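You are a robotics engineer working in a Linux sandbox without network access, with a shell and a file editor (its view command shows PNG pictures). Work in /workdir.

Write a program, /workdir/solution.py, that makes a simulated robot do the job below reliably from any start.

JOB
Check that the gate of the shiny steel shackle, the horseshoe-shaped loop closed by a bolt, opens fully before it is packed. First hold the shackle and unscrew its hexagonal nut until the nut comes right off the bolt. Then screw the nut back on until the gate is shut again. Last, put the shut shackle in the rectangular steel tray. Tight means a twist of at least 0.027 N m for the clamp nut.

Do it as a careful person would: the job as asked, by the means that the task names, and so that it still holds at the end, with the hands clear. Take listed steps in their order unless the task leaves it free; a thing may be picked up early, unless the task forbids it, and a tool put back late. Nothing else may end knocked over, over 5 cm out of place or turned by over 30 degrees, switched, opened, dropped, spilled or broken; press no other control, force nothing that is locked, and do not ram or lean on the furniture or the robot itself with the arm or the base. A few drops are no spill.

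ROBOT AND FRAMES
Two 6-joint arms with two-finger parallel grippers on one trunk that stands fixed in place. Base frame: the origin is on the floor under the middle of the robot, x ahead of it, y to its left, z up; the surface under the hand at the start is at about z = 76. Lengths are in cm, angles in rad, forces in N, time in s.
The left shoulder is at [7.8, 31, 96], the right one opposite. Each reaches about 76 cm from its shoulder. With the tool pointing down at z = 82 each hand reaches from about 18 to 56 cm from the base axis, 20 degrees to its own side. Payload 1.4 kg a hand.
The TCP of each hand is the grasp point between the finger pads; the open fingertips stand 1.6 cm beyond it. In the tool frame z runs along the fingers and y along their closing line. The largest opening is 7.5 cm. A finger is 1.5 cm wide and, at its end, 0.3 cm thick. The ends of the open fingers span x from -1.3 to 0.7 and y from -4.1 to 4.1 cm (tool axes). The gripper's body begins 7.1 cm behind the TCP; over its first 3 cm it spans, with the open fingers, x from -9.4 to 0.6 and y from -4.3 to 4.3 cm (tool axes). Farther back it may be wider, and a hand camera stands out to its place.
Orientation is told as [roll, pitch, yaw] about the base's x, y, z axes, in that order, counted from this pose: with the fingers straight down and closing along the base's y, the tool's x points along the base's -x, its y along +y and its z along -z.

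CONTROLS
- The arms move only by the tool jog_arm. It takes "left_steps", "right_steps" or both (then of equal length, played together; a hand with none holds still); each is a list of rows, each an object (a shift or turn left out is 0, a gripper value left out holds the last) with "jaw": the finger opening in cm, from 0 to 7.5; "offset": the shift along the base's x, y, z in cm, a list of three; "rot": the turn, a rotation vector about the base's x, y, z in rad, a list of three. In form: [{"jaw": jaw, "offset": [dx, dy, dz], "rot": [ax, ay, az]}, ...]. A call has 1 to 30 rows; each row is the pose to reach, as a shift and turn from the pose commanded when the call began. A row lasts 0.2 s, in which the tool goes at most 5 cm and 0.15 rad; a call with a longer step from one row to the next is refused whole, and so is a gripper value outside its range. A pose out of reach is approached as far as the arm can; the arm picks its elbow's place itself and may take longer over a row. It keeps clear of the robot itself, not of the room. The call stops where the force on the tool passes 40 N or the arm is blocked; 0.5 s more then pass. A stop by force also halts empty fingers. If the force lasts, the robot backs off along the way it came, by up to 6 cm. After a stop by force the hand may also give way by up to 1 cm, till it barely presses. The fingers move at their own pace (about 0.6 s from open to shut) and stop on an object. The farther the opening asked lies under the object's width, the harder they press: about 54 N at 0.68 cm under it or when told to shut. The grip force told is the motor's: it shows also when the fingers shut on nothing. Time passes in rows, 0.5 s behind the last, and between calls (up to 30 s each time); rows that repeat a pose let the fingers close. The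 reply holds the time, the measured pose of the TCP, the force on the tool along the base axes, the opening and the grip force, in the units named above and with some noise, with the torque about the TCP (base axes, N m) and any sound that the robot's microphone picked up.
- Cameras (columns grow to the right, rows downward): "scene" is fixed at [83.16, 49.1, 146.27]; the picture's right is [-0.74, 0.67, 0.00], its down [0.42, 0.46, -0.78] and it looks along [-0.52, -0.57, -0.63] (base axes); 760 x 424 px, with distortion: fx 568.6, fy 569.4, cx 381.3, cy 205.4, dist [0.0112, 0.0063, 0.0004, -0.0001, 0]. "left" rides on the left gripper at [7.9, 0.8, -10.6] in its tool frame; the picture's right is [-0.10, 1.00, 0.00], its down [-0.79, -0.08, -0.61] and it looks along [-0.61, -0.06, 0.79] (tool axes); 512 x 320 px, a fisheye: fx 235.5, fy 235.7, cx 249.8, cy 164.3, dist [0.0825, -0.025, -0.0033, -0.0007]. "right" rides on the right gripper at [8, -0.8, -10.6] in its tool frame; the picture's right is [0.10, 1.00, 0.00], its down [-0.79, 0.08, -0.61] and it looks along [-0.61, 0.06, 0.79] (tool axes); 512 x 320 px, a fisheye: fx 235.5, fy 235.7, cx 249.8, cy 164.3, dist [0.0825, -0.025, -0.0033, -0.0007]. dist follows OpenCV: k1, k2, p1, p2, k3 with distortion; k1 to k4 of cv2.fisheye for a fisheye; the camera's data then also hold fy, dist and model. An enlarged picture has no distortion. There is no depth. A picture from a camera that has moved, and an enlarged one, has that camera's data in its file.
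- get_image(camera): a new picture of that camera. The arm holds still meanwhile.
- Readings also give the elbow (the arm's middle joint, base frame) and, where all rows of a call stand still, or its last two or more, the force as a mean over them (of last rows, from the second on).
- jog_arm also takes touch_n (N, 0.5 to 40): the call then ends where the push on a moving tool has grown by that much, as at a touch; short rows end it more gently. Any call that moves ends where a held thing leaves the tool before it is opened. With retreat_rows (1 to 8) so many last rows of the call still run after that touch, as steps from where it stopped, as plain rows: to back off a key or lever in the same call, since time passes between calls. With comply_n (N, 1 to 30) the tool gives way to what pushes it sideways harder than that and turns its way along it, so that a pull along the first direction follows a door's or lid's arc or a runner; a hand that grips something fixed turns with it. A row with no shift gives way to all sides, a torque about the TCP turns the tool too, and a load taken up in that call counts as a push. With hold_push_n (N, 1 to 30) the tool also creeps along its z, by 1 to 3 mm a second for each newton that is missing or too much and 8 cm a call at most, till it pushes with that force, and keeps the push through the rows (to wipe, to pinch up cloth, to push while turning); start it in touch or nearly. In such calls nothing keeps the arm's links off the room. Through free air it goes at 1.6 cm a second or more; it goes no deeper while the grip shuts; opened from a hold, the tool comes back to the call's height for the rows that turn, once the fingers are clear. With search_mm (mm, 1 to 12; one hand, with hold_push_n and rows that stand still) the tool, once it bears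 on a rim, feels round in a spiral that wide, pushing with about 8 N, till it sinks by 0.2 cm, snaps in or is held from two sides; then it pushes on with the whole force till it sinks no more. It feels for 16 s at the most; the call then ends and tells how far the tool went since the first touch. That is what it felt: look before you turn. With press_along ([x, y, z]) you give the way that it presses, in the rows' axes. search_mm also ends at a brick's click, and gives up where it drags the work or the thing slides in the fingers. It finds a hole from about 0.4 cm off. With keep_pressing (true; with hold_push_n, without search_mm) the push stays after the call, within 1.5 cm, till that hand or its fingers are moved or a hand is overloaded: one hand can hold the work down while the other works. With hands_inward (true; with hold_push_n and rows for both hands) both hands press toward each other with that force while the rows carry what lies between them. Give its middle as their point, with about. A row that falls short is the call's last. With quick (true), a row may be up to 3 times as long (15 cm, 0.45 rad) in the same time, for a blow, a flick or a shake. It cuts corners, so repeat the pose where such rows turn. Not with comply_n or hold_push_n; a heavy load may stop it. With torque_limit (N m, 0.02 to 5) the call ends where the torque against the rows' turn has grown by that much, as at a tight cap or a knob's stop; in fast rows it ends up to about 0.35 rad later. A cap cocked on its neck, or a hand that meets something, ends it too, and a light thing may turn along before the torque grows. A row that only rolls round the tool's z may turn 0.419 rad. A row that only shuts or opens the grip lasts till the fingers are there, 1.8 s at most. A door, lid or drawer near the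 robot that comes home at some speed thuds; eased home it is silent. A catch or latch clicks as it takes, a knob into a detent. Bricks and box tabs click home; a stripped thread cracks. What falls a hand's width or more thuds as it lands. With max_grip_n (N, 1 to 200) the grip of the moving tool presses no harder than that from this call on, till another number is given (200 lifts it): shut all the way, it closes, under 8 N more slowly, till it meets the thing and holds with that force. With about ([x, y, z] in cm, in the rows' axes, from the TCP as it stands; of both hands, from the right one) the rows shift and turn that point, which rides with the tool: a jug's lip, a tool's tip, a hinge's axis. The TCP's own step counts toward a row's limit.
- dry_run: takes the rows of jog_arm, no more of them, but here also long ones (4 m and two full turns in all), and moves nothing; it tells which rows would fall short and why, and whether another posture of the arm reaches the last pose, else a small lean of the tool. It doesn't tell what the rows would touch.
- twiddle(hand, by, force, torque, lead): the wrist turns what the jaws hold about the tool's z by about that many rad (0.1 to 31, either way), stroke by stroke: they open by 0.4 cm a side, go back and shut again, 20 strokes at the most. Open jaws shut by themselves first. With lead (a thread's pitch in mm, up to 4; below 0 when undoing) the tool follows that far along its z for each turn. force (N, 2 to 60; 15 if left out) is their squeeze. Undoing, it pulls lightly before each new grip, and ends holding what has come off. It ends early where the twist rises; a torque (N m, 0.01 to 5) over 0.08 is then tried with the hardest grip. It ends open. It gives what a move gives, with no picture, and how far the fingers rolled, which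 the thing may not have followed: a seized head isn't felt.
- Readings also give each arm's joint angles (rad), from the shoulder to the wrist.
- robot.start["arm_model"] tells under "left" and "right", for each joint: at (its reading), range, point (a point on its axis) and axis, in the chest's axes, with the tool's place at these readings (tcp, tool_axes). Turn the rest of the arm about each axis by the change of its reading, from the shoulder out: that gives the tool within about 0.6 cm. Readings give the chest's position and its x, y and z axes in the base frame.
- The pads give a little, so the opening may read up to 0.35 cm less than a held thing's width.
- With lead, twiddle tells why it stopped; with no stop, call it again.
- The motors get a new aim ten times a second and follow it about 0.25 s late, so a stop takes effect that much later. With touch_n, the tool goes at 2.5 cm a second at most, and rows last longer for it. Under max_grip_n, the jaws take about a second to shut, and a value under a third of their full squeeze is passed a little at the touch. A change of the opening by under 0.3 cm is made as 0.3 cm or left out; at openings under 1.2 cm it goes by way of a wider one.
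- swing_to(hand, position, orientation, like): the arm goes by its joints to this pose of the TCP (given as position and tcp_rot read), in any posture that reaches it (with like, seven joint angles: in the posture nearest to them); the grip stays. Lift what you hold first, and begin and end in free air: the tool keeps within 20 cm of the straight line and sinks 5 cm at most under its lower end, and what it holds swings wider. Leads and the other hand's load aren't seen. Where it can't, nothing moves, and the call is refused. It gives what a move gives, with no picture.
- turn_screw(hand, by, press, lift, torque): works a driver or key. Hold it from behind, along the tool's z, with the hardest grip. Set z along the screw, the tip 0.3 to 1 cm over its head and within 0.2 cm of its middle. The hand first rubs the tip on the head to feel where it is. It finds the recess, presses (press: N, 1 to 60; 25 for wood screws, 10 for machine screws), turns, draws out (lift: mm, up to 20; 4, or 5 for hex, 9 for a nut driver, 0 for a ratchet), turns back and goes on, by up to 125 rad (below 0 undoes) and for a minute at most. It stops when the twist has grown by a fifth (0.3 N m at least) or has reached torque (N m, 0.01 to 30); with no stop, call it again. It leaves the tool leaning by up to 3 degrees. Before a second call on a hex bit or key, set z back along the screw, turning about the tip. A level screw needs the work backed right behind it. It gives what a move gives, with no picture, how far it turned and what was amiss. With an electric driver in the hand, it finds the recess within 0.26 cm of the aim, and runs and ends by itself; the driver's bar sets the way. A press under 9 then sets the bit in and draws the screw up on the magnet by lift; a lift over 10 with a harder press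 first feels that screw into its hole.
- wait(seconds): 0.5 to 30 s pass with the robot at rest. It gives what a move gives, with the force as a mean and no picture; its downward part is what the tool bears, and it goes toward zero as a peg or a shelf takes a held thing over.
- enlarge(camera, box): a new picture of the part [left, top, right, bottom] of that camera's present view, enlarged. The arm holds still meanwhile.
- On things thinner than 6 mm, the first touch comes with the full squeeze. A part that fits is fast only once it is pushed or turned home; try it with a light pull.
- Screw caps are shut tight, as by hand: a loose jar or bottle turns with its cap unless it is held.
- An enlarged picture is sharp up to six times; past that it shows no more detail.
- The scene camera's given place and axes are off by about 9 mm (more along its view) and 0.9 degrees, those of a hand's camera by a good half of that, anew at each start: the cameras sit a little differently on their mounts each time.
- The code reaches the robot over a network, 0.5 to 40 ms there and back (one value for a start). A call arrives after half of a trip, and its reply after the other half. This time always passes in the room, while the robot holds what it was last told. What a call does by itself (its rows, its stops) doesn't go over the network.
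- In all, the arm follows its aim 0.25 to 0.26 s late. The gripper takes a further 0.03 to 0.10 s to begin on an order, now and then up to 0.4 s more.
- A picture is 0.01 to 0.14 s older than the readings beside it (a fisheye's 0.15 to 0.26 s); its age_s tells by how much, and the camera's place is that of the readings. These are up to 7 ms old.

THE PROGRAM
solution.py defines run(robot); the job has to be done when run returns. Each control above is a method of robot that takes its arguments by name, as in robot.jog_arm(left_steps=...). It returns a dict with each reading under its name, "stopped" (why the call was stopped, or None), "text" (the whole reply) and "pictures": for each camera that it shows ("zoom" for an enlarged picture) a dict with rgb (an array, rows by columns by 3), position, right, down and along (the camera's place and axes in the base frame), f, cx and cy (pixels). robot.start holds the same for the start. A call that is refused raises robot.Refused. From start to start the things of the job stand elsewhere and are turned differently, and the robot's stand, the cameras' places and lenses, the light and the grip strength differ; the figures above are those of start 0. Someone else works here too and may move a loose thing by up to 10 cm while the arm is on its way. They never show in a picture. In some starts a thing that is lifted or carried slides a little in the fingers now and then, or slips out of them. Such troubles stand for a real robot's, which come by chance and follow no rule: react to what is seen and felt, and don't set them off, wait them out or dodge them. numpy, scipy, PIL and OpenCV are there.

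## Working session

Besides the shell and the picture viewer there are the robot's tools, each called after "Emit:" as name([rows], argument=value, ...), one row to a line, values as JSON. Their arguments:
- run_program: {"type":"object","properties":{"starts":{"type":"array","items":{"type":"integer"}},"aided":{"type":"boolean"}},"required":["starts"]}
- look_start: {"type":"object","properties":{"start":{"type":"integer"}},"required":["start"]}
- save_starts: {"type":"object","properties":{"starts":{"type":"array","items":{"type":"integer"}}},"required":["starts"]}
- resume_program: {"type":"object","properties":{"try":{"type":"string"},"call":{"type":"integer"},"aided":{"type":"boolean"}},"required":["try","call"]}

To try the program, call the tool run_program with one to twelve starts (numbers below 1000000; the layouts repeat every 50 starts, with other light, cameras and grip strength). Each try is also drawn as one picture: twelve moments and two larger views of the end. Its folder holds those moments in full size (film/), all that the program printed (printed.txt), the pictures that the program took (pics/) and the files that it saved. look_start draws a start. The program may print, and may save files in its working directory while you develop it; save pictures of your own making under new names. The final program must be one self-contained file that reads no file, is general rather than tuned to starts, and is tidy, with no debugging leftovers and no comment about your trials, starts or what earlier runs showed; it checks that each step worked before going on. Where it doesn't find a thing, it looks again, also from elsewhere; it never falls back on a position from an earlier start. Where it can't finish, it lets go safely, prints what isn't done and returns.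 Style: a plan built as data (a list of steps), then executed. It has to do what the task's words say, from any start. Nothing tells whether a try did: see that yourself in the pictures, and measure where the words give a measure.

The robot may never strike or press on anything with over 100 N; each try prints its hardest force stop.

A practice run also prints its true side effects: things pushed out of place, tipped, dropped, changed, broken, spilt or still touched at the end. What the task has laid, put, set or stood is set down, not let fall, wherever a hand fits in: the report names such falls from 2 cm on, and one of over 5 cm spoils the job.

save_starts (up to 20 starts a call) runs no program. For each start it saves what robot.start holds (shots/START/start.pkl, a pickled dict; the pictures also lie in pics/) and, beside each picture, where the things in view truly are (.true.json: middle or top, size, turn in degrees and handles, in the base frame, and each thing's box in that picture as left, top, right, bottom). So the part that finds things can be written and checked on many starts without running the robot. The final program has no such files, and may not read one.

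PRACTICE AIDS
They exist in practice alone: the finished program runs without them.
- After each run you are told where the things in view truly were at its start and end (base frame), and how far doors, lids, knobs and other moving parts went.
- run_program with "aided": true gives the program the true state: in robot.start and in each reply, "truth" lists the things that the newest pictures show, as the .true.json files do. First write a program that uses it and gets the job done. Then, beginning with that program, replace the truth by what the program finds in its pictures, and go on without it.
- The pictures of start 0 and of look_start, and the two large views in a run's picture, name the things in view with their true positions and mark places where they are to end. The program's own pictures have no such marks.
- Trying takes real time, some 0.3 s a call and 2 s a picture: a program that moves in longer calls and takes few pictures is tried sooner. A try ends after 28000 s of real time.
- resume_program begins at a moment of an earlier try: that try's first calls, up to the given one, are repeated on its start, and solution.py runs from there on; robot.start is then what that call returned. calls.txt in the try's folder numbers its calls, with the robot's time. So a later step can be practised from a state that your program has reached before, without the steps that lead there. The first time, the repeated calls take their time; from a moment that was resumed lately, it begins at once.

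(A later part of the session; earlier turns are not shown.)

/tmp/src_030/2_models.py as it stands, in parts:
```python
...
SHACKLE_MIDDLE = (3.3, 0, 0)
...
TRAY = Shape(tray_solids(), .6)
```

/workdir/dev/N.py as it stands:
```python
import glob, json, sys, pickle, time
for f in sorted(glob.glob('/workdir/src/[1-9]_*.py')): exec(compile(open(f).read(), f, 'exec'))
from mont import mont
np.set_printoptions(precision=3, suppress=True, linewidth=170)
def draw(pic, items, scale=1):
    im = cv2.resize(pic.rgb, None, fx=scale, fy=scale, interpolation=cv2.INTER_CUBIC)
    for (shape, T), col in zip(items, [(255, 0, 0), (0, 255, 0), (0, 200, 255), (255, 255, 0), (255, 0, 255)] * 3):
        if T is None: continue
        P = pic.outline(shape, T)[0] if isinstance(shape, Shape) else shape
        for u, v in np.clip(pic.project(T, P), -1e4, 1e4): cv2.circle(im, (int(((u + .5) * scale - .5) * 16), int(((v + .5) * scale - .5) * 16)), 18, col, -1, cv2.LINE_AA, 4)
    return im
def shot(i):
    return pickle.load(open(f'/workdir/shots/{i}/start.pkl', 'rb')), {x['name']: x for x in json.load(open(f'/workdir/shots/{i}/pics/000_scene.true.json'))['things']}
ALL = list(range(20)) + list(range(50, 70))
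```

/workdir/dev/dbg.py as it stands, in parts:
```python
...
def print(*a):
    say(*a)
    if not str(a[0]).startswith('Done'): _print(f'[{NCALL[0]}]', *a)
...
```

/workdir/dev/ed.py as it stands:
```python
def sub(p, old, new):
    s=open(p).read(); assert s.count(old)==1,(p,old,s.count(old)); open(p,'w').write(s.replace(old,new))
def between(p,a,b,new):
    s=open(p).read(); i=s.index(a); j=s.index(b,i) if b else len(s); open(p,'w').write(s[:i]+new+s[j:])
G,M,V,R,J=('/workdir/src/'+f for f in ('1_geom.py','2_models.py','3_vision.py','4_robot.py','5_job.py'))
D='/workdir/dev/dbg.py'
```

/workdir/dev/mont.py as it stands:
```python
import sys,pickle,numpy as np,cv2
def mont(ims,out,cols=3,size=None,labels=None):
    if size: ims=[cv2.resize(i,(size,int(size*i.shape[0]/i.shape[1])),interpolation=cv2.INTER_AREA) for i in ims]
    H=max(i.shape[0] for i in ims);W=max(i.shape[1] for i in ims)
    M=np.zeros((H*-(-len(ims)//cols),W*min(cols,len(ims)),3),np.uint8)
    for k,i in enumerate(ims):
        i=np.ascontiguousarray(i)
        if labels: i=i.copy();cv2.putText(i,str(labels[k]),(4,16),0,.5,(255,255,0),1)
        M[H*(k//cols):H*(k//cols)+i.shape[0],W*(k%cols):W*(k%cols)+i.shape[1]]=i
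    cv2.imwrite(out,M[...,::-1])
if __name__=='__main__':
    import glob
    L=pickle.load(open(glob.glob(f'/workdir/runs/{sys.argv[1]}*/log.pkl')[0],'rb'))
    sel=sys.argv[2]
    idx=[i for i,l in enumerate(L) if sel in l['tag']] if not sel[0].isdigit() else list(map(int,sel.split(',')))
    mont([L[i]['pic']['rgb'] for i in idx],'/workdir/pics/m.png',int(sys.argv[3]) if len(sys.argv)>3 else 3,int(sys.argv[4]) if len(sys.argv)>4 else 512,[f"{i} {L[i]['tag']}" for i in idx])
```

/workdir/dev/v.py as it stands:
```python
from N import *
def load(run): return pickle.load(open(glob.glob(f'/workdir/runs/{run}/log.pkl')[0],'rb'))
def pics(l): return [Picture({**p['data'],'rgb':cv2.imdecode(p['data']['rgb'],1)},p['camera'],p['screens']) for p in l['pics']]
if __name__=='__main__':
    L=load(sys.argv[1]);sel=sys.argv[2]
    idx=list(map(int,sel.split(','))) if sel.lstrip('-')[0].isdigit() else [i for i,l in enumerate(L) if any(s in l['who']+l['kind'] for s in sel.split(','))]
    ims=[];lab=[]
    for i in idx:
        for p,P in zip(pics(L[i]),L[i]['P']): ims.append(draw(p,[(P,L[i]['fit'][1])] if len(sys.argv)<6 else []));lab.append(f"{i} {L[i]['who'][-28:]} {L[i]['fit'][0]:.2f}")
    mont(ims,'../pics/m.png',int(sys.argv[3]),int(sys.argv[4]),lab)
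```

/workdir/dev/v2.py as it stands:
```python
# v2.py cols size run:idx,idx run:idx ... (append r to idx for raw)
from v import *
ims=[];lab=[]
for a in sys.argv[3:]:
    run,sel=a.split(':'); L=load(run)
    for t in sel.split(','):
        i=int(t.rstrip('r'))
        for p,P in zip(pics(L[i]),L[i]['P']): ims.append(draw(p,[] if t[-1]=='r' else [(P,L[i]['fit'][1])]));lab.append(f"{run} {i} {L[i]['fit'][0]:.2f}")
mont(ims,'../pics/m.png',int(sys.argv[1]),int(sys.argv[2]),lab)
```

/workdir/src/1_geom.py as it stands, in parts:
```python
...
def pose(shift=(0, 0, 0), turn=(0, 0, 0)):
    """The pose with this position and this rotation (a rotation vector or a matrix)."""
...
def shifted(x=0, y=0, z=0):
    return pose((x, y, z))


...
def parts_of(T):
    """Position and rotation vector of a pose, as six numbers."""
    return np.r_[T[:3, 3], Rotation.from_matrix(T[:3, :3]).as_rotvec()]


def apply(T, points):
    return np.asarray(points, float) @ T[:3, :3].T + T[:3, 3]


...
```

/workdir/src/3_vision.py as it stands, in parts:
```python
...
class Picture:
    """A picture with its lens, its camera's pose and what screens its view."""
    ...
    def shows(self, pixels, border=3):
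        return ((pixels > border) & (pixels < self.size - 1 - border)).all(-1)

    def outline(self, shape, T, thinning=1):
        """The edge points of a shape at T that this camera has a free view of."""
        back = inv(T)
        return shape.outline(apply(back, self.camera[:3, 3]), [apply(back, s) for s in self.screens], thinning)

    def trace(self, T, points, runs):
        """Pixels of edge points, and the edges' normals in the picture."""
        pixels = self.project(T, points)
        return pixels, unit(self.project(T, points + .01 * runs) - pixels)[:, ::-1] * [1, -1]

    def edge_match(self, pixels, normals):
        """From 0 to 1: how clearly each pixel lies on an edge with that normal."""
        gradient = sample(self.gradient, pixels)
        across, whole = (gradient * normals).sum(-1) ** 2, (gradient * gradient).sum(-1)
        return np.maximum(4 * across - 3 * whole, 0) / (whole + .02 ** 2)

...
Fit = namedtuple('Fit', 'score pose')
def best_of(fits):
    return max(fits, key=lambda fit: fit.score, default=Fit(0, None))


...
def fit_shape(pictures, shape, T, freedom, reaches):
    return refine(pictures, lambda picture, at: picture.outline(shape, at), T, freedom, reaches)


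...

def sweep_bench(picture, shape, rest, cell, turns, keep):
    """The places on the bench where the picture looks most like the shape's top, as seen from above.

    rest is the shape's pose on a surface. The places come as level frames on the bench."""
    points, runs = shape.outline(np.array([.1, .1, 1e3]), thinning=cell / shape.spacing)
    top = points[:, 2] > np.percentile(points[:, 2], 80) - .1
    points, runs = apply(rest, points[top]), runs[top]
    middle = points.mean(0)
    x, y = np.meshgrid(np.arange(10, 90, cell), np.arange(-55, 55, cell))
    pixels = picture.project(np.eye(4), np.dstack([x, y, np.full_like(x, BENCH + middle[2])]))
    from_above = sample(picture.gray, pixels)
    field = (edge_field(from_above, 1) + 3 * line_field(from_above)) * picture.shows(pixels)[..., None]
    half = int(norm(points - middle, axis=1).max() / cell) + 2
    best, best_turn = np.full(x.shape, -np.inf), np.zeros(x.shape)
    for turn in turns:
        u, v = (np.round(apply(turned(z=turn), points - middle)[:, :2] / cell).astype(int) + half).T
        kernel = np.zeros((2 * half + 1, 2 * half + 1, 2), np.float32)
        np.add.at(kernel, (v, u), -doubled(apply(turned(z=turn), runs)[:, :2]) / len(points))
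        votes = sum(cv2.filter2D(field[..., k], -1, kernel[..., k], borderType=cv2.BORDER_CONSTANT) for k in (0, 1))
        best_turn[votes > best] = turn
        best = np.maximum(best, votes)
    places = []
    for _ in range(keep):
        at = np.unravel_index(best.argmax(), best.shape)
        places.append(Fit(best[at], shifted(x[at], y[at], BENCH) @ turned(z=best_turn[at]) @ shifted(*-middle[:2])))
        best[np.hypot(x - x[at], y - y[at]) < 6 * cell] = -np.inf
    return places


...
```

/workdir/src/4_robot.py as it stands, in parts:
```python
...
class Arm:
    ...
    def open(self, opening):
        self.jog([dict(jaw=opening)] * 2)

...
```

```bash
cd /workdir/runs; grep "TRAY" 031_start16/log.txt | head -18 | cut -c1-150; echo; grep -A40 "STEP lay" 031_start59/log.txt | grep -v "HELD\|check_hold" | cut -c1-200 | head -30; echo; grep -A40 "STEP lay" 031_start11/log.txt | grep -v "HELD\|check_hold"| cut -c1-200; grep TRAY 031_start11/log.txt | head -1;  grep TRAY 031_start59/log.txt | head -1
```

```text
[1 0.0]   #0 TRAY scene 0.72 [ 26.648 -14.365  76.     -0.016   0.035   1.026]
[55 62.4]   #18 TRAY scene 0.51 None
[56 62.4]   #19 TRAY right 0.62 None
[58 65.9]   #20 TRAY scene 0.43 None
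[60 67.2]   #21 TRAY right 0.60 None
[62 68.5]   #22 TRAY scene 0.44 None
[64 71.4]   #23 TRAY right 0.44 None
[66 74.4]   #24 TRAY scene 0.44 None
[68 77.3]   #25 TRAY right 0.61 None
[70 80.1]   #26 TRAY scene 0.45 None
[72 83.2]   #27 TRAY right 0.59 None
[74 86.3]   #28 TRAY scene 0.43 None
[76 88.8]   #29 TRAY right 0.20 None
[78 91.3]   #30 TRAY scene 0.44 None
[82 93.7]   #32 TRAY scene 0.42 None
[83 93.7]   #33 TRAY right 0.61 None
[85 95.6]   #34 TRAY scene 0.42 None
[87 97.0]   #35 TRAY right 0.61 None

[85 74.2] STEP lay the shackle in the tray
[87 74.2]   #50 TRAY scene 0.88 [ 39.422 -19.067  76.     -0.004   0.007   2.402]
[88 74.2]   #51 TRAY right 0.81 [ 40.532 -21.267  76.     -0.026   0.009   2.364]
[91 79.2]   #53 TRAY scene 0.59 None
[92 79.2]   #54 TRAY right 0.68 [ 39.493 -19.064  76.     -0.017  -0.002   2.363]
[102 93.0] Could not lay the shackle in the tray: the shackle meets something on its way down.
[103 93.7] STEP lay the shackle in the tray
[105 93.7]   #56 TRAY scene 0.58 None
[106 93.7]   #57 TRAY right 0.72 [ 39.442 -18.785  76.     -0.024   0.005   2.371]
[107 93.7]   #58 TRAY right 0.71 [ 39.431 -18.775  76.     -0.026   0.006   2.37 ]
[110 96.7]   #60 TRAY scene 0.58 None
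[111 96.7]   #61 TRAY right 0.70 [ 39.468 -18.79   76.     -0.026   0.006   2.37 ]
[126 120.8] Done: lay the shackle in the tray.
[126 120.8] STEP see that it lies in the tray
[127 120.8]   #62 confirm 110 0.61 d [ 0.415  0.015  0.168 -0.009  0.012 -0.004]
[129 126.0]   #63 TRAY scene 0.86 [ 39.428 -19.062  76.     -0.007   0.01    2.402]
[129 126.0] Done: see that it lies in the tray.
[129 126.0] real 149 cpu 22

[62 62.1] STEP lay the shackle in the tray
[64 62.1]   #25 TRAY scene 0.64 None
[65 62.1]   #26 TRAY right 0.94 [ 47.07  -10.454  76.     -0.07   -0.039   1.87 ]
[66 62.1]   #27 TRAY right 0.93 [ 47.064 -10.452  76.     -0.071  -0.038   1.87 ]
[69 66.4]   #29 TRAY scene 0.78 [ 46.573 -11.353  76.      0.021   0.03    1.881]
[87 89.6] Done: lay the shackle in the tray.
[87 89.6] STEP see that it lies in the tray
[88 89.6]   #30 confirm 110 0.46 d [ 0.03  -0.631  0.04  -0.056  0.032 -0.01 ]
[89 89.6]   #31 confirm 170 0.48 d [ 0.113 -0.619 -0.077  0.091  0.178  0.146]
[91 98.8]   #32 TRAY scene 0.88 [ 46.493 -11.268  76.      0.012   0.042   1.9  ]
[91 98.8] Done: see that it lies in the tray.
[91 98.8] real 106 cpu 16
[1 0.0]   #0 TRAY scene 0.88 [ 46.67  -11.495  76.      0.004   0.023   1.896]
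[1 0.0]   #0 TRAY scene 0.88 [ 39.417 -19.059  76.     -0.004   0.005   2.403]
```

```bash
cd /workdir/dev; python3 v2.py 3 530 031_start16:0,18,20,19,23,25 031_start11:25,29,31; grep -B3 -A12 "STEP take hold" ../runs/031_start11/log.txt | cut -c1-170; python3 - <<'E'
from N import *
for r,c in (('031_start11',62),('031_start11',87),('031_start59',85),('031_start59',126)):
    st=pickle.load(open(f'/workdir/runs/{r}/state_{c}.pkl','rb')); j=st['job']; print(r,c,apply(j['lying'],SHACKLE_MIDDLE),j['free_spot'],st['offset'],parts_of(j['held']), st['arms'][0][0])
E
```

```text
[8 5.3]   MOUNT 0.89 [ 0.43   0.078  0.295  0.006 -0.002 -0.002]
[14 11.4]   MOUNT 0.94 [-0.004 -0.314  0.232  0.007  0.004  0.002]
[15 13.8] Done: find how the hand cameras sit.
[15 13.8] STEP take hold of the shackle
[17 17.8]   #3 take_hold 110 0.69 d [-0.941  1.983 -0.135 -0.048  0.003  0.031]
[17 17.8]   #4 take_hold 10 0.66 d [ 0.009 -0.002  0.006  0.     0.     0.   ]
[19 17.8]   #5 take_hold/spot_shackle 50 0.14 d [ 0.259  0.057  0.487  0.037  0.007 -0.047]
[19 17.8]   #6 take_hold/spot_shackle 50 0.14 d [ 0.395 -0.036 -0.572  0.041 -0.002  0.052]
[20 17.8]   #7 take_hold/spot_shackle 50 0.12 d [ 0.341 -0.287  0.209 -0.021 -0.034  0.045]
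[20 17.8]   #8 take_hold/spot_shackle 50 0.12 d [-0.737  0.387 -0.083 -0.012  0.012 -0.066]
[21 17.8]   #9 take_hold/spot_shackle 50 0.13 d [-0.299  0.439  2.145 -0.045 -0.023  0.024]
[21 17.8]   #10 take_hold/spot_shackle 50 0.13 d [-0.187 -0.409 -2.089 -0.048  0.021 -0.027]
[22 17.8]   #11 take_hold/spot_shackle 50 0.13 d [ 1.022  0.235 -0.326 -0.011 -0.002  0.023]
[22 17.8]   #12 take_hold/spot_shackle 50 0.13 d [ 1.068 -0.214  0.275 -0.013  0.001 -0.025]
[27 24.3]   #13 take_hold 50 0.68 d [ 0.38   0.457  0.343  0.005 -0.006  0.005]
[30 26.4]   #14 take_hold 50 0.71 d [-0.261 -0.167 -0.075  0.     0.008  0.002]
031_start11 62 [64.576 10.195 77.742] [65.175  7.518 76.   ] [0. 0.] [ 3.931 -0.004 -2.606 -0.002 -2.397 -0.   ] [-0.001 -0.014 -0.007 -0.006 -0.015  0.005]
031_start11 87 [ 47.693 -13.24   78.184] [65.175  7.518 76.   ] [0. 0.] [ 3.935 -0.006 -2.604 -0.001 -2.398 -0.002] [ 0.002 -0.008 -0.004 -0.006  0.     0.002]
031_start59 85 [57.246  2.45  78.006] [56.721  4.205 76.   ] [0. 0.] [ 4.833  0.063 -1.545  0.016 -2.612 -0.002] [-0.003 -0.019 -0.007 -0.002 -0.02   0.005]
031_start59 126 [ 38.6   -17.567  78.556] [56.721  4.205 76.   ] [0. 0.] [ 4.835  0.064 -1.535  0.016 -2.613 -0.001] [-0.    -0.009 -0.005 -0.    -0.002 -0.001]
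```

View /workdir/pics/m.png

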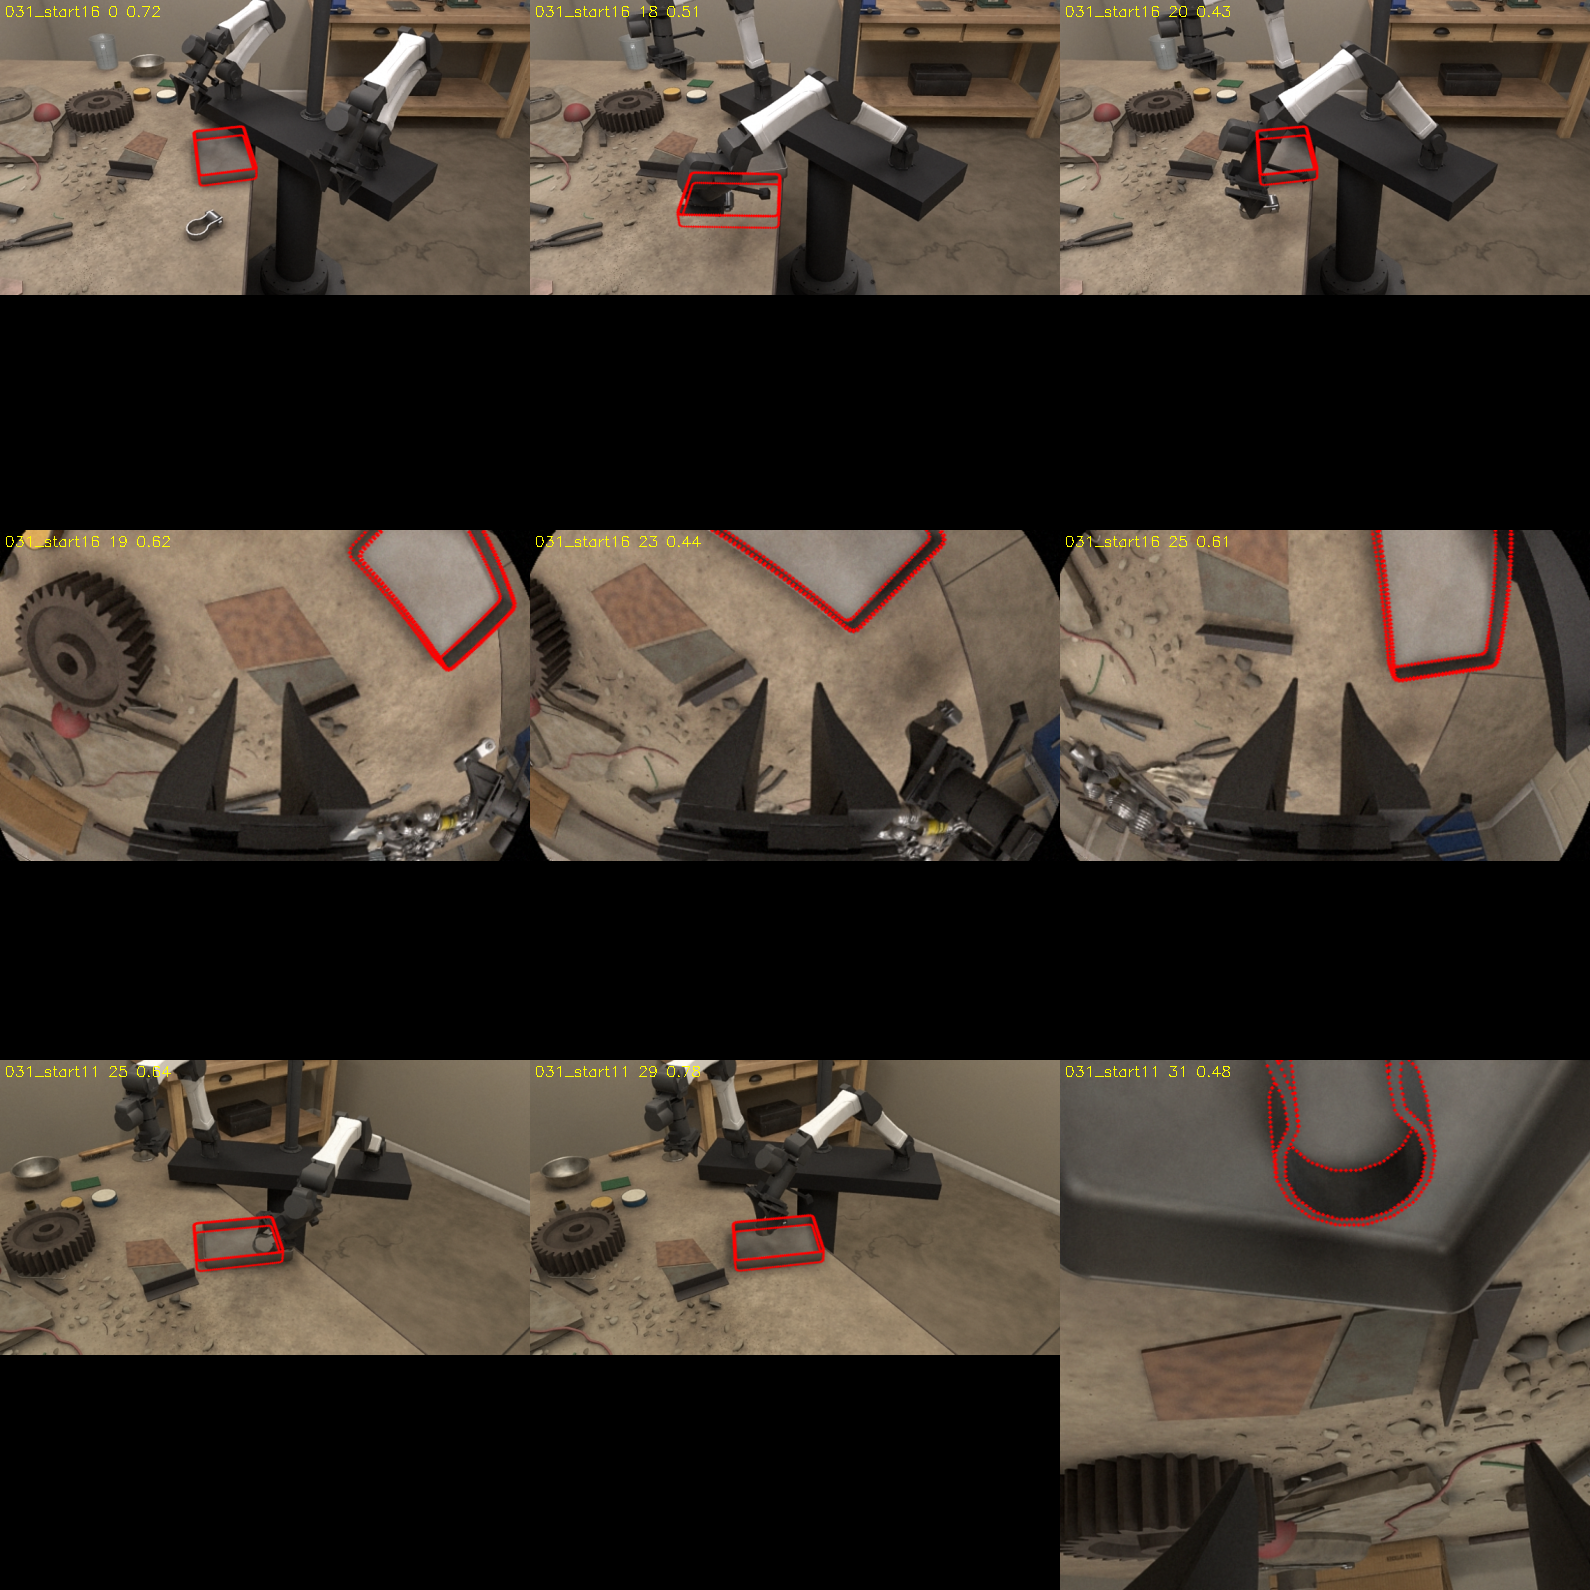

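```bash
cd /workdir/dev; cat > t23.py <<'E'
from v import *
ims=[];lab=[];out=[]
for d in sorted(glob.glob('/workdir/runs/028_*')+glob.glob('/workdir/runs/027_*')):
    r=d.split('/')[-1]
    try: L=[(i,e) for i,e in enumerate(load(r)) if e['kind']=='tray' and 'lay_in' in e['who']]
    except Exception as e: print(r,e); continue
    for i,e in L:
        p=pics(e)[0]
        if p.data.get('model')=='fisheye':
            T=e['fit'][1]; c=shot(int(r.split('start')[1]))[1]['steel tray']['centre']
            print(r,i,e['who'],round(e['fit'][0],2),T[:3,3]-c,e['guess'][:3,3]-c)
            ims.append(draw(p,[(TRAY,T)]));lab.append(r); out.append((r,p.data,p.camera,p.screens,e['guess'],c)); break
pickle.dump(out,open('/tmp/hov.pkl','wb'))
mont(ims[-12:],'../pics/m.png',3,512,lab[-12:])
E
python3 t23.py; cat mont.py
```

```text
028_start0 126 lay_in_tray/tray_below/spot_tray 0.73 [ 49.807 -18.425  -1.532] [ 49.05 -18.5   -2.  ]
028_start10 135 lay_in_tray/tray_below/spot_tray 0.59 [-0.145 -0.201 -2.136] [ 0.643  0.967 -2.   ]
028_start11 128 lay_in_tray/tray_below/spot_tray 0.64 [ 28.434 -35.125  -2.528] [ 28.45 -36.05  -2.  ]
028_start12 154 lay_in_tray/tray_below/spot_tray 0.48 [ 45.802 -24.105  -1.761] [ 42.75 -23.2   -2.  ]
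028_start13 122 lay_in_tray/tray_below/spot_tray 0.61 [-1.006 -0.883 -1.984] [-0.7  -1.25 -2.  ]
028_start2 110 lay_in_tray/tray_below/spot_tray 0.57 [ 20.974 -24.079  -0.598] [ 20.4  -27.15  -2.  ]
028_start3 119 lay_in_tray/tray_below/spot_tray 0.6 [ 18.767 -24.802  -2.604] [ 15.7  -26.35  -2.  ]
028_start4 130 lay_in_tray/tray_below/spot_tray 0.43 [ 20.768 -37.607  -1.704] [ 22.65 -38.5   -2.  ]
028_start5 125 lay_in_tray/tray_below/spot_tray 0.72 [ 22.425 -29.695  -2.056] [ 20.65 -31.25  -2.  ]
028_start8 113 lay_in_tray/tray_below/spot_tray 0.49 [ 46.437 -12.138  -1.978] [ 42.05 -10.65  -2.  ]
028_start9 124 lay_in_tray/tray_below/spot_tray 0.51 [ 4.354 -5.347 -1.855] [ 3.25 -5.9  -2.  ]
import sys,pickle,numpy as np,cv2
def mont(ims,out,cols=3,size=None,labels=None):
    if size: ims=[cv2.resize(i,(size,int(size*i.shape[0]/i.shape[1])),interpolation=cv2.INTER_AREA) for i in ims]
    H=max(i.shape[0] for i in ims);W=max(i.shape[1] for i in ims)
    M=np.zeros((H*-(-len(ims)//cols),W*min(cols,len(ims)),3),np.uint8)
    for k,i in enumerate(ims):
        i=np.ascontiguousarray(i)
        if labels: i=i.copy();cv2.putText(i,str(labels[k]),(4,16),0,.5,(255,255,0),1)
        M[H*(k//cols):H*(k//cols)+i.shape[0],W*(k%cols):W*(k%cols)+i.shape[1]]=i
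    cv2.imwrite(out,M[...,::-1])
if __name__=='__main__':
    import glob
    L=pickle.load(open(glob.glob(f'/workdir/runs/{sys.argv[1]}*/log.pkl')[0],'rb'))
    sel=sys.argv[2]
    idx=[i for i,l in enumerate(L) if sel in l['tag']] if not sel[0].isdigit() else list(map(int,sel.split(',')))
    mont([L[i]['pic']['rgb'] for i in idx],'/workdir/pics/m.png',int(sys.argv[3]) if len(sys.argv)>3 else 3,int(sys.argv[4]) if len(sys.argv)>4 else 512,[f"{i} {L[i]['tag']}" for i in idx])
```

View /workdir/pics/m.png

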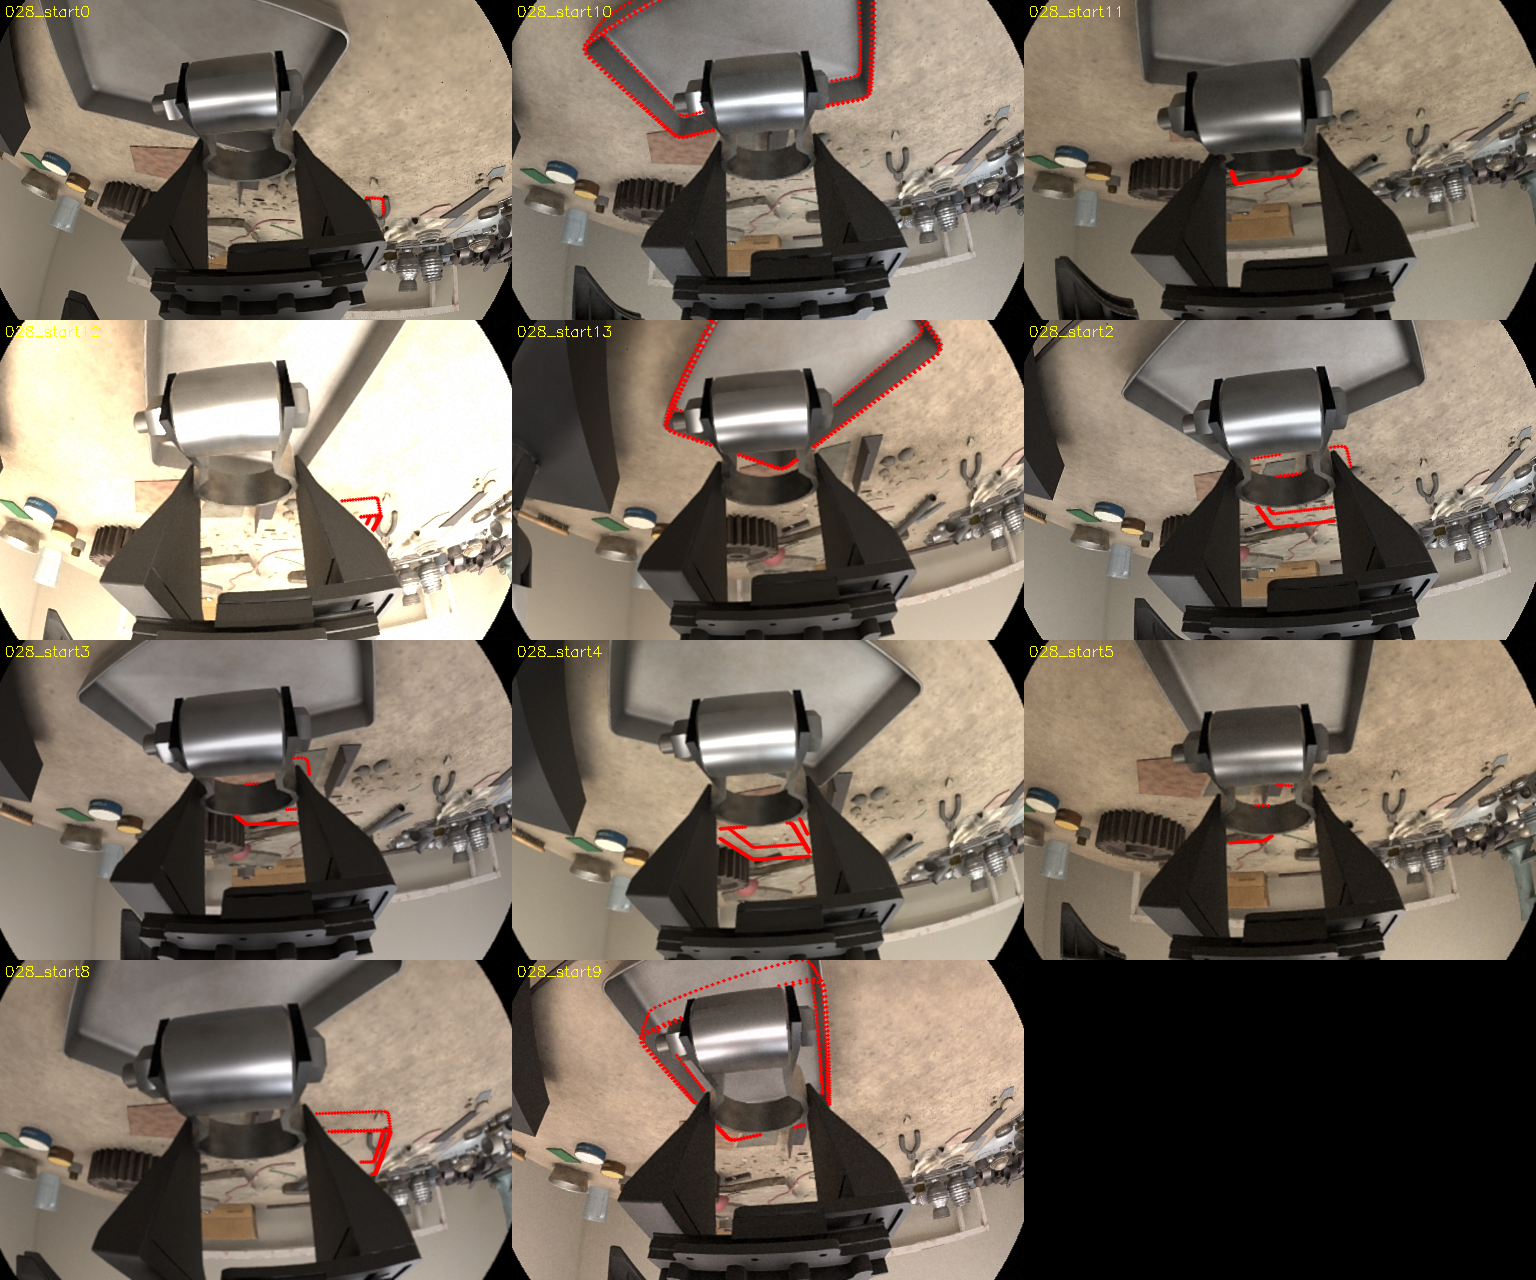

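```bash
cd /workdir/dev; cat > e3.py <<'E'
from ed import *
sub(V,'def sweep_bench(picture, shape, rest, cell, turns, keep):','def sweep_bench(picture, shape, rest, cell, turns, keep, near=None):')
sub(V,'''    rest is the shape's pose on a surface. The places come as level frames on the bench."""''','''    rest is the shape's pose on a surface, and near a pose to keep close to. The places come as level frames."""''')
sub(V,'''    places = []
    for _ in range(keep):''','''    if near is not None:
        best[np.hypot(x - near[0, 3], y - near[1, 3]) > 15] = -np.inf
    places = []
    for _ in range(keep):''')
E
python3 e3.py; cat > t24.py <<'E'
from N import *
def sc(p,T,floor):
    px,nm=p.trace(T,*p.outline(TRAY,T))
    if not len(px): return 0,0
    m=p.edge_match(px+np.multiply.outer((-1,0,1),nm),nm).max(0); seen=p.shows(px); n=len(TRAY.outline(apply(inv(T),p.camera[:3,3]))[0])
    return m@seen/max(seen.sum(),floor*n), seen.sum()/n
ims=[];lab=[]
for r,data,C,scr,g,c in pickle.load(open('/tmp/hov.pkl','rb')):
    p=Picture(data,C,scr); near=shifted(c[0]+3,c[1]-3,76)
    G=[x.pose for x in sweep_bench(p,TRAY,np.eye(4),.35,np.arange(60)*np.pi/60,8,near)]
    F=[fit_shape([p],TRAY,x,(3,3,1.5,.08,.08,.1),(20,14,10,8,6,4,3,2,2)).pose for x in G]
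    S=sorted([(*sc(p,T,.5),k,norm(T[:2,3]-c[:2]),T) for k,T in enumerate(F)],key=lambda x:-x[0])
    print(r,' | '.join(f'{s:.2f} v{v:.2f} #{k} {d:.1f}' for s,v,k,d,T in S[:4]), S[0][-1][:3,3]-c)
    ims.append(draw(p,[(TRAY,S[0][-1])]));lab.append(r)
mont(ims[-12:],'../pics/m.png',4,384,lab[-12:])
E
python3 t24.py
```

```text
028_start0 0.74 v0.60 #4 3.0 | 0.73 v0.58 #0 4.2 | 0.65 v0.41 #1 6.5 | 0.56 v0.51 #3 8.8 [-0.03  -3.044 -1.417]
028_start10 0.89 v0.53 #0 0.3 | 0.53 v0.43 #4 3.5 | 0.48 v0.40 #7 5.9 | 0.24 v0.38 #5 13.9 [-0.148 -0.202 -2.135]
028_start11 0.52 v0.28 #4 1.2 | 0.16 v0.30 #1 20.8 | 0.15 v0.31 #0 20.1 | 0.12 v0.31 #6 6.9 [-0.383 -1.088 -2.298]
028_start12 0.61 v0.38 #1 2.7 | 0.58 v0.39 #3 6.7 | 0.52 v0.42 #2 8.0 | 0.50 v0.42 #7 7.2 [ 0.647 -2.603 -2.404]
028_start13 0.91 v0.53 #5 1.3 | 0.91 v0.53 #0 1.3 | 0.52 v0.62 #1 8.0 | 0.42 v0.89 #6 18.4 [-1.007 -0.883 -1.983]
028_start2 0.82 v0.46 #3 1.7 | 0.78 v0.46 #0 2.6 | 0.59 v0.57 #5 8.4 | 0.50 v0.41 #1 3.4 [-0.325 -1.667 -1.478]
028_start3 0.81 v0.47 #5 0.9 | 0.76 v0.47 #0 1.7 | 0.56 v0.42 #7 8.7 | 0.41 v0.38 #6 17.6 [-0.521 -0.698 -1.737]
028_start4 0.75 v0.48 #2 2.7 | 0.68 v0.51 #5 9.1 | 0.53 v0.43 #1 3.9 | 0.33 v0.34 #4 17.5 [ 1.213 -2.448 -1.931]
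028_start5 0.60 v0.34 #1 0.7 | 0.60 v0.33 #0 0.7 | 0.59 v0.52 #3 9.0 | 0.56 v0.39 #2 5.3 [ 0.223 -0.667 -2.429]
028_start8 0.56 v0.33 #2 2.0 | 0.51 v0.40 #1 10.1 | 0.23 v0.54 #7 12.9 | 0.15 v0.47 #3 8.4 [-0.045 -2.041 -1.918]
028_start9 0.90 v0.51 #3 1.6 | 0.90 v0.51 #5 1.6 | 0.78 v0.51 #6 3.3 | 0.78 v0.50 #2 3.2 [-0.079 -1.623 -1.869]
```

View /workdir/pics/m.png

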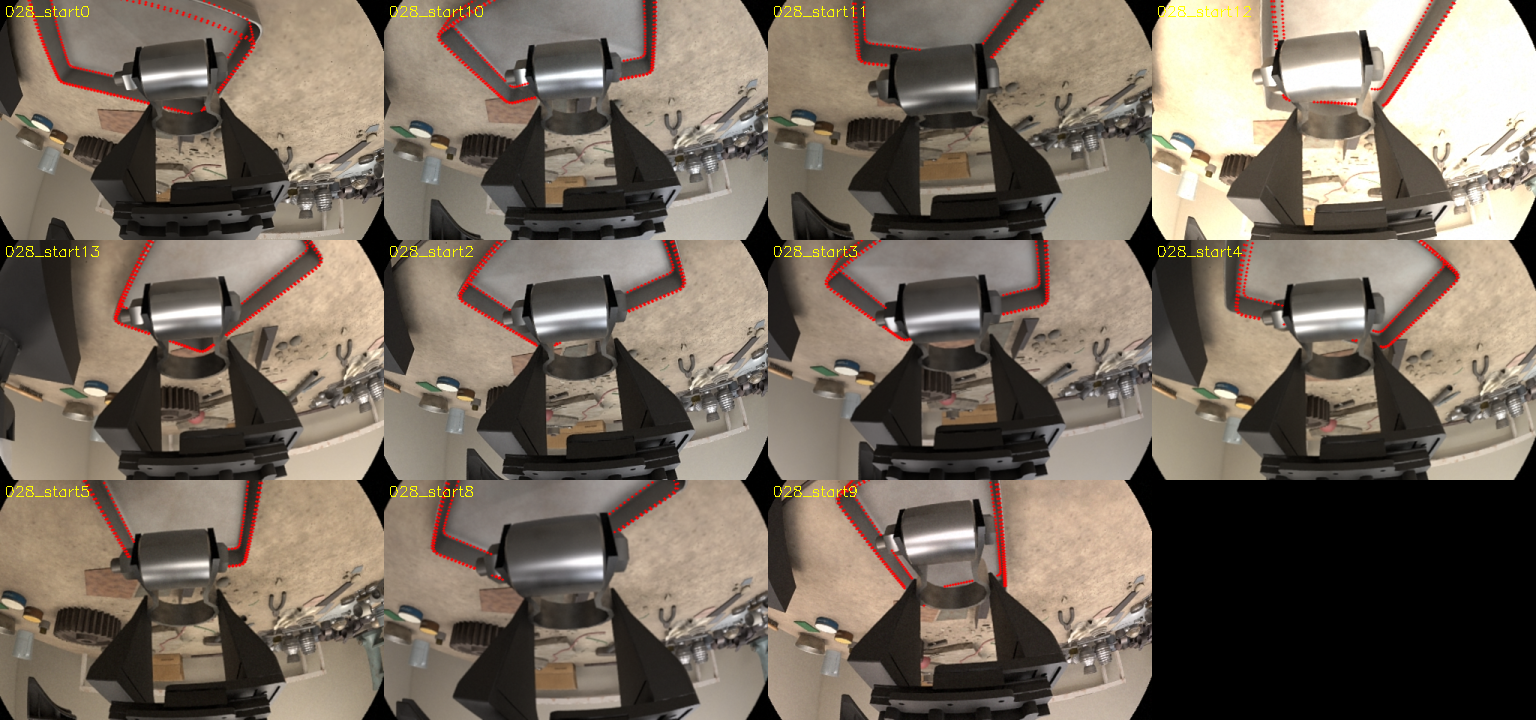

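```bash
cd /workdir/dev; cat > t24.py <<'E'
from N import *
def sc(p,T,floor=.3):
    px,nm=p.trace(T,*p.outline(TRAY,T))
    if not len(px): return 0
    m=p.edge_match(px+np.multiply.outer((-1,0,1),nm),nm).max(0); seen=p.shows(px); n=len(TRAY.outline(apply(inv(T),p.camera[:3,3]))[0])
    return m@seen/max(seen.sum(),floor*n)
def fit(p,G):
    F=[fit_shape([p],TRAY,x,(3,3,1.5,.08,.08,.1),(20,14,10,8,6,4,3,2,2)).pose for x in G]
    return [Fit(sc(p,T),T) for T in F]
def one(a):
    r,data,C,scr,g,c=a; t=time.time()
    p=Picture(data,C,scr); near=shifted(c[0]+3,c[1]-3,76)
    F=fit(p,[x.pose for x in sweep_bench(p,TRAY,np.eye(4),.35,np.arange(60)*np.pi/60,8,near)])
    b0=best_of(F)
    F+=fit(p,[b0.pose@shifted(x,y) for x,y in product((-2.5,0,2.5),repeat=2)])
    b=best_of(F); 
    return f'{r} {b0.score:.2f} {b.score:.2f} {b.pose[:3,3]-c} false {[ (round(f.score,2),round(norm((f.pose-b.pose)[:2,3]),1)) for f in sorted(F,key=lambda f:-f.score) if norm((f.pose-b.pose)[:2,3])>2][:3]} {time.time()-t:.1f}'.replace('np.float64',''), draw(p,[(TRAY,b.pose)])
from multiprocessing import Pool
R=Pool(6).map(one,pickle.load(open('/tmp/hov.pkl','rb')))
for r in R: print(r[0])
mont([r[1] for r in R],'../pics/m.png',4,384)
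E
python3 t24.py
```

```text
028_start0 0.80 0.81 [-6.068 -1.834 -2.101] false [((0.74), (6.2)), ((0.73), (5.8)), ((0.57), (5.9))] 2.0
028_start10 0.89 0.89 [-0.144 -0.202 -2.138] false [((0.62), (2.7)), ((0.62), (2.6)), ((0.62), (3.5))] 2.0
028_start11 0.86 0.86 [-0.417 -0.98  -2.292] false [((0.69), (4.3)), ((0.55), (2.2)), ((0.45), (5.9))] 2.1
028_start12 0.81 0.81 [ 0.657 -2.615 -2.38 ] false [((0.74), (2.1)), ((0.74), (4.1)), ((0.74), (2.9))] 2.0
028_start13 0.91 0.91 [-1.006 -0.884 -1.982] false [((0.75), (2.8)), ((0.53), (2.2)), ((0.52), (6.6))] 2.1
028_start2 0.90 0.90 [-0.325 -1.667 -1.478] false [((0.6), (2.7)), ((0.59), (6.8)), ((0.46), (6.3))] 2.0
028_start3 0.87 0.87 [-0.52  -0.699 -1.739] false [((0.69), (2.4)), ((0.67), (8.0)), ((0.55), (17.4))] 1.6
028_start4 0.77 0.77 [ 1.213 -2.448 -1.931] false [((0.74), (2.4)), ((0.68), (6.6)), ((0.62), (3.7))] 1.7
028_start5 0.90 0.90 [ 0.268 -0.698 -2.436] false [((0.72), (4.7)), ((0.59), (8.4)), ((0.47), (2.1))] 1.7
028_start8 0.85 0.85 [-0.045 -2.041 -1.918] false [((0.64), (8.2)), ((0.57), (2.3)), ((0.56), (2.2))] 1.6
028_start9 0.90 0.90 [-0.079 -1.623 -1.869] false [((0.79), (3.9)), ((0.78), (4.0)), ((0.72), (2.6))] 1.6
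```

```bash
cd /workdir/dev; python3 - <<'E'
s=open('t24.py').read()
s=s.replace('from N import','from v import')
i=s.index('    F=fit(p,[x.pose'); j=s.index('    b=best_of(F); ')
s=s[:i]+'''    e=load(r)[0]; K=e['fit'][1]; eye=e['pics'][0]['camera'][:3,3]; ray=K[:3,3]-eye; K=pose(ray*(76-K[2,3])/ray[2])@K
    b0=Fit(norm(K[:2,3]-c[:2]),K)
    F=fit(p,[K@shifted(x,y) for x,y in product((-3,-1,1,3),repeat=2)])
'''+s[j:]
open('t25.py','w').write(s)
E
python3 t25.py
```

```text
028_start0 1.55 0.93 [-0.422 -1.939 -1.115] false [((0.67), (4.5)), ((0.67), (4.5)), ((0.59), (2.6))] 1.1
028_start10 1.22 0.89 [-0.144 -0.202 -2.138] false [((0.62), (2.7)), ((0.62), (3.5)), ((0.53), (2.4))] 0.9
028_start11 2.90 0.86 [-0.403 -1.029 -2.292] false [((0.7), (4.8)), ((0.56), (2.4)), ((0.56), (2.4))] 1.3
028_start12 1.40 0.84 [-2.162  0.719 -1.469] false [((0.82), (4.2)), ((0.81), (4.3)), ((0.71), (4.0))] 1.3
028_start13 2.91 0.91 [-1.005 -0.88  -1.982] false [((0.58), (4.8)), ((0.56), (4.6)), ((0.49), (2.2))] 1.3
028_start2 2.96 0.90 [-0.312 -1.67  -1.489] false [((0.58), (2.7)), ((0.53), (3.6)), ((0.49), (6.0))] 1.3
028_start3 1.24 0.87 [-0.521 -0.696 -1.737] false [((0.57), (2.7)), ((0.56), (3.2)), ((0.5), (3.1))] 1.0
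028_start4 1.15 0.89 [-0.378 -2.627 -1.242] false [((0.63), (2.6)), ((0.62), (2.0)), ((0.62), (3.5))] 0.9
028_start5 0.47 0.90 [ 0.293 -0.715 -2.437] false [((0.82), (2.7)), ((0.82), (2.7)), ((0.75), (3.3))] 0.8
028_start8 1.39 0.85 [-0.045 -2.041 -1.918] false [((0.66), (4.4)), ((0.66), (4.4)), ((0.57), (2.2))] 0.8
028_start9 2.72 0.88 [-0.005 -1.306 -1.058] false [((0.79), (3.7)), ((0.37), (2.9)), ((0.35), (2.5))] 0.8
```

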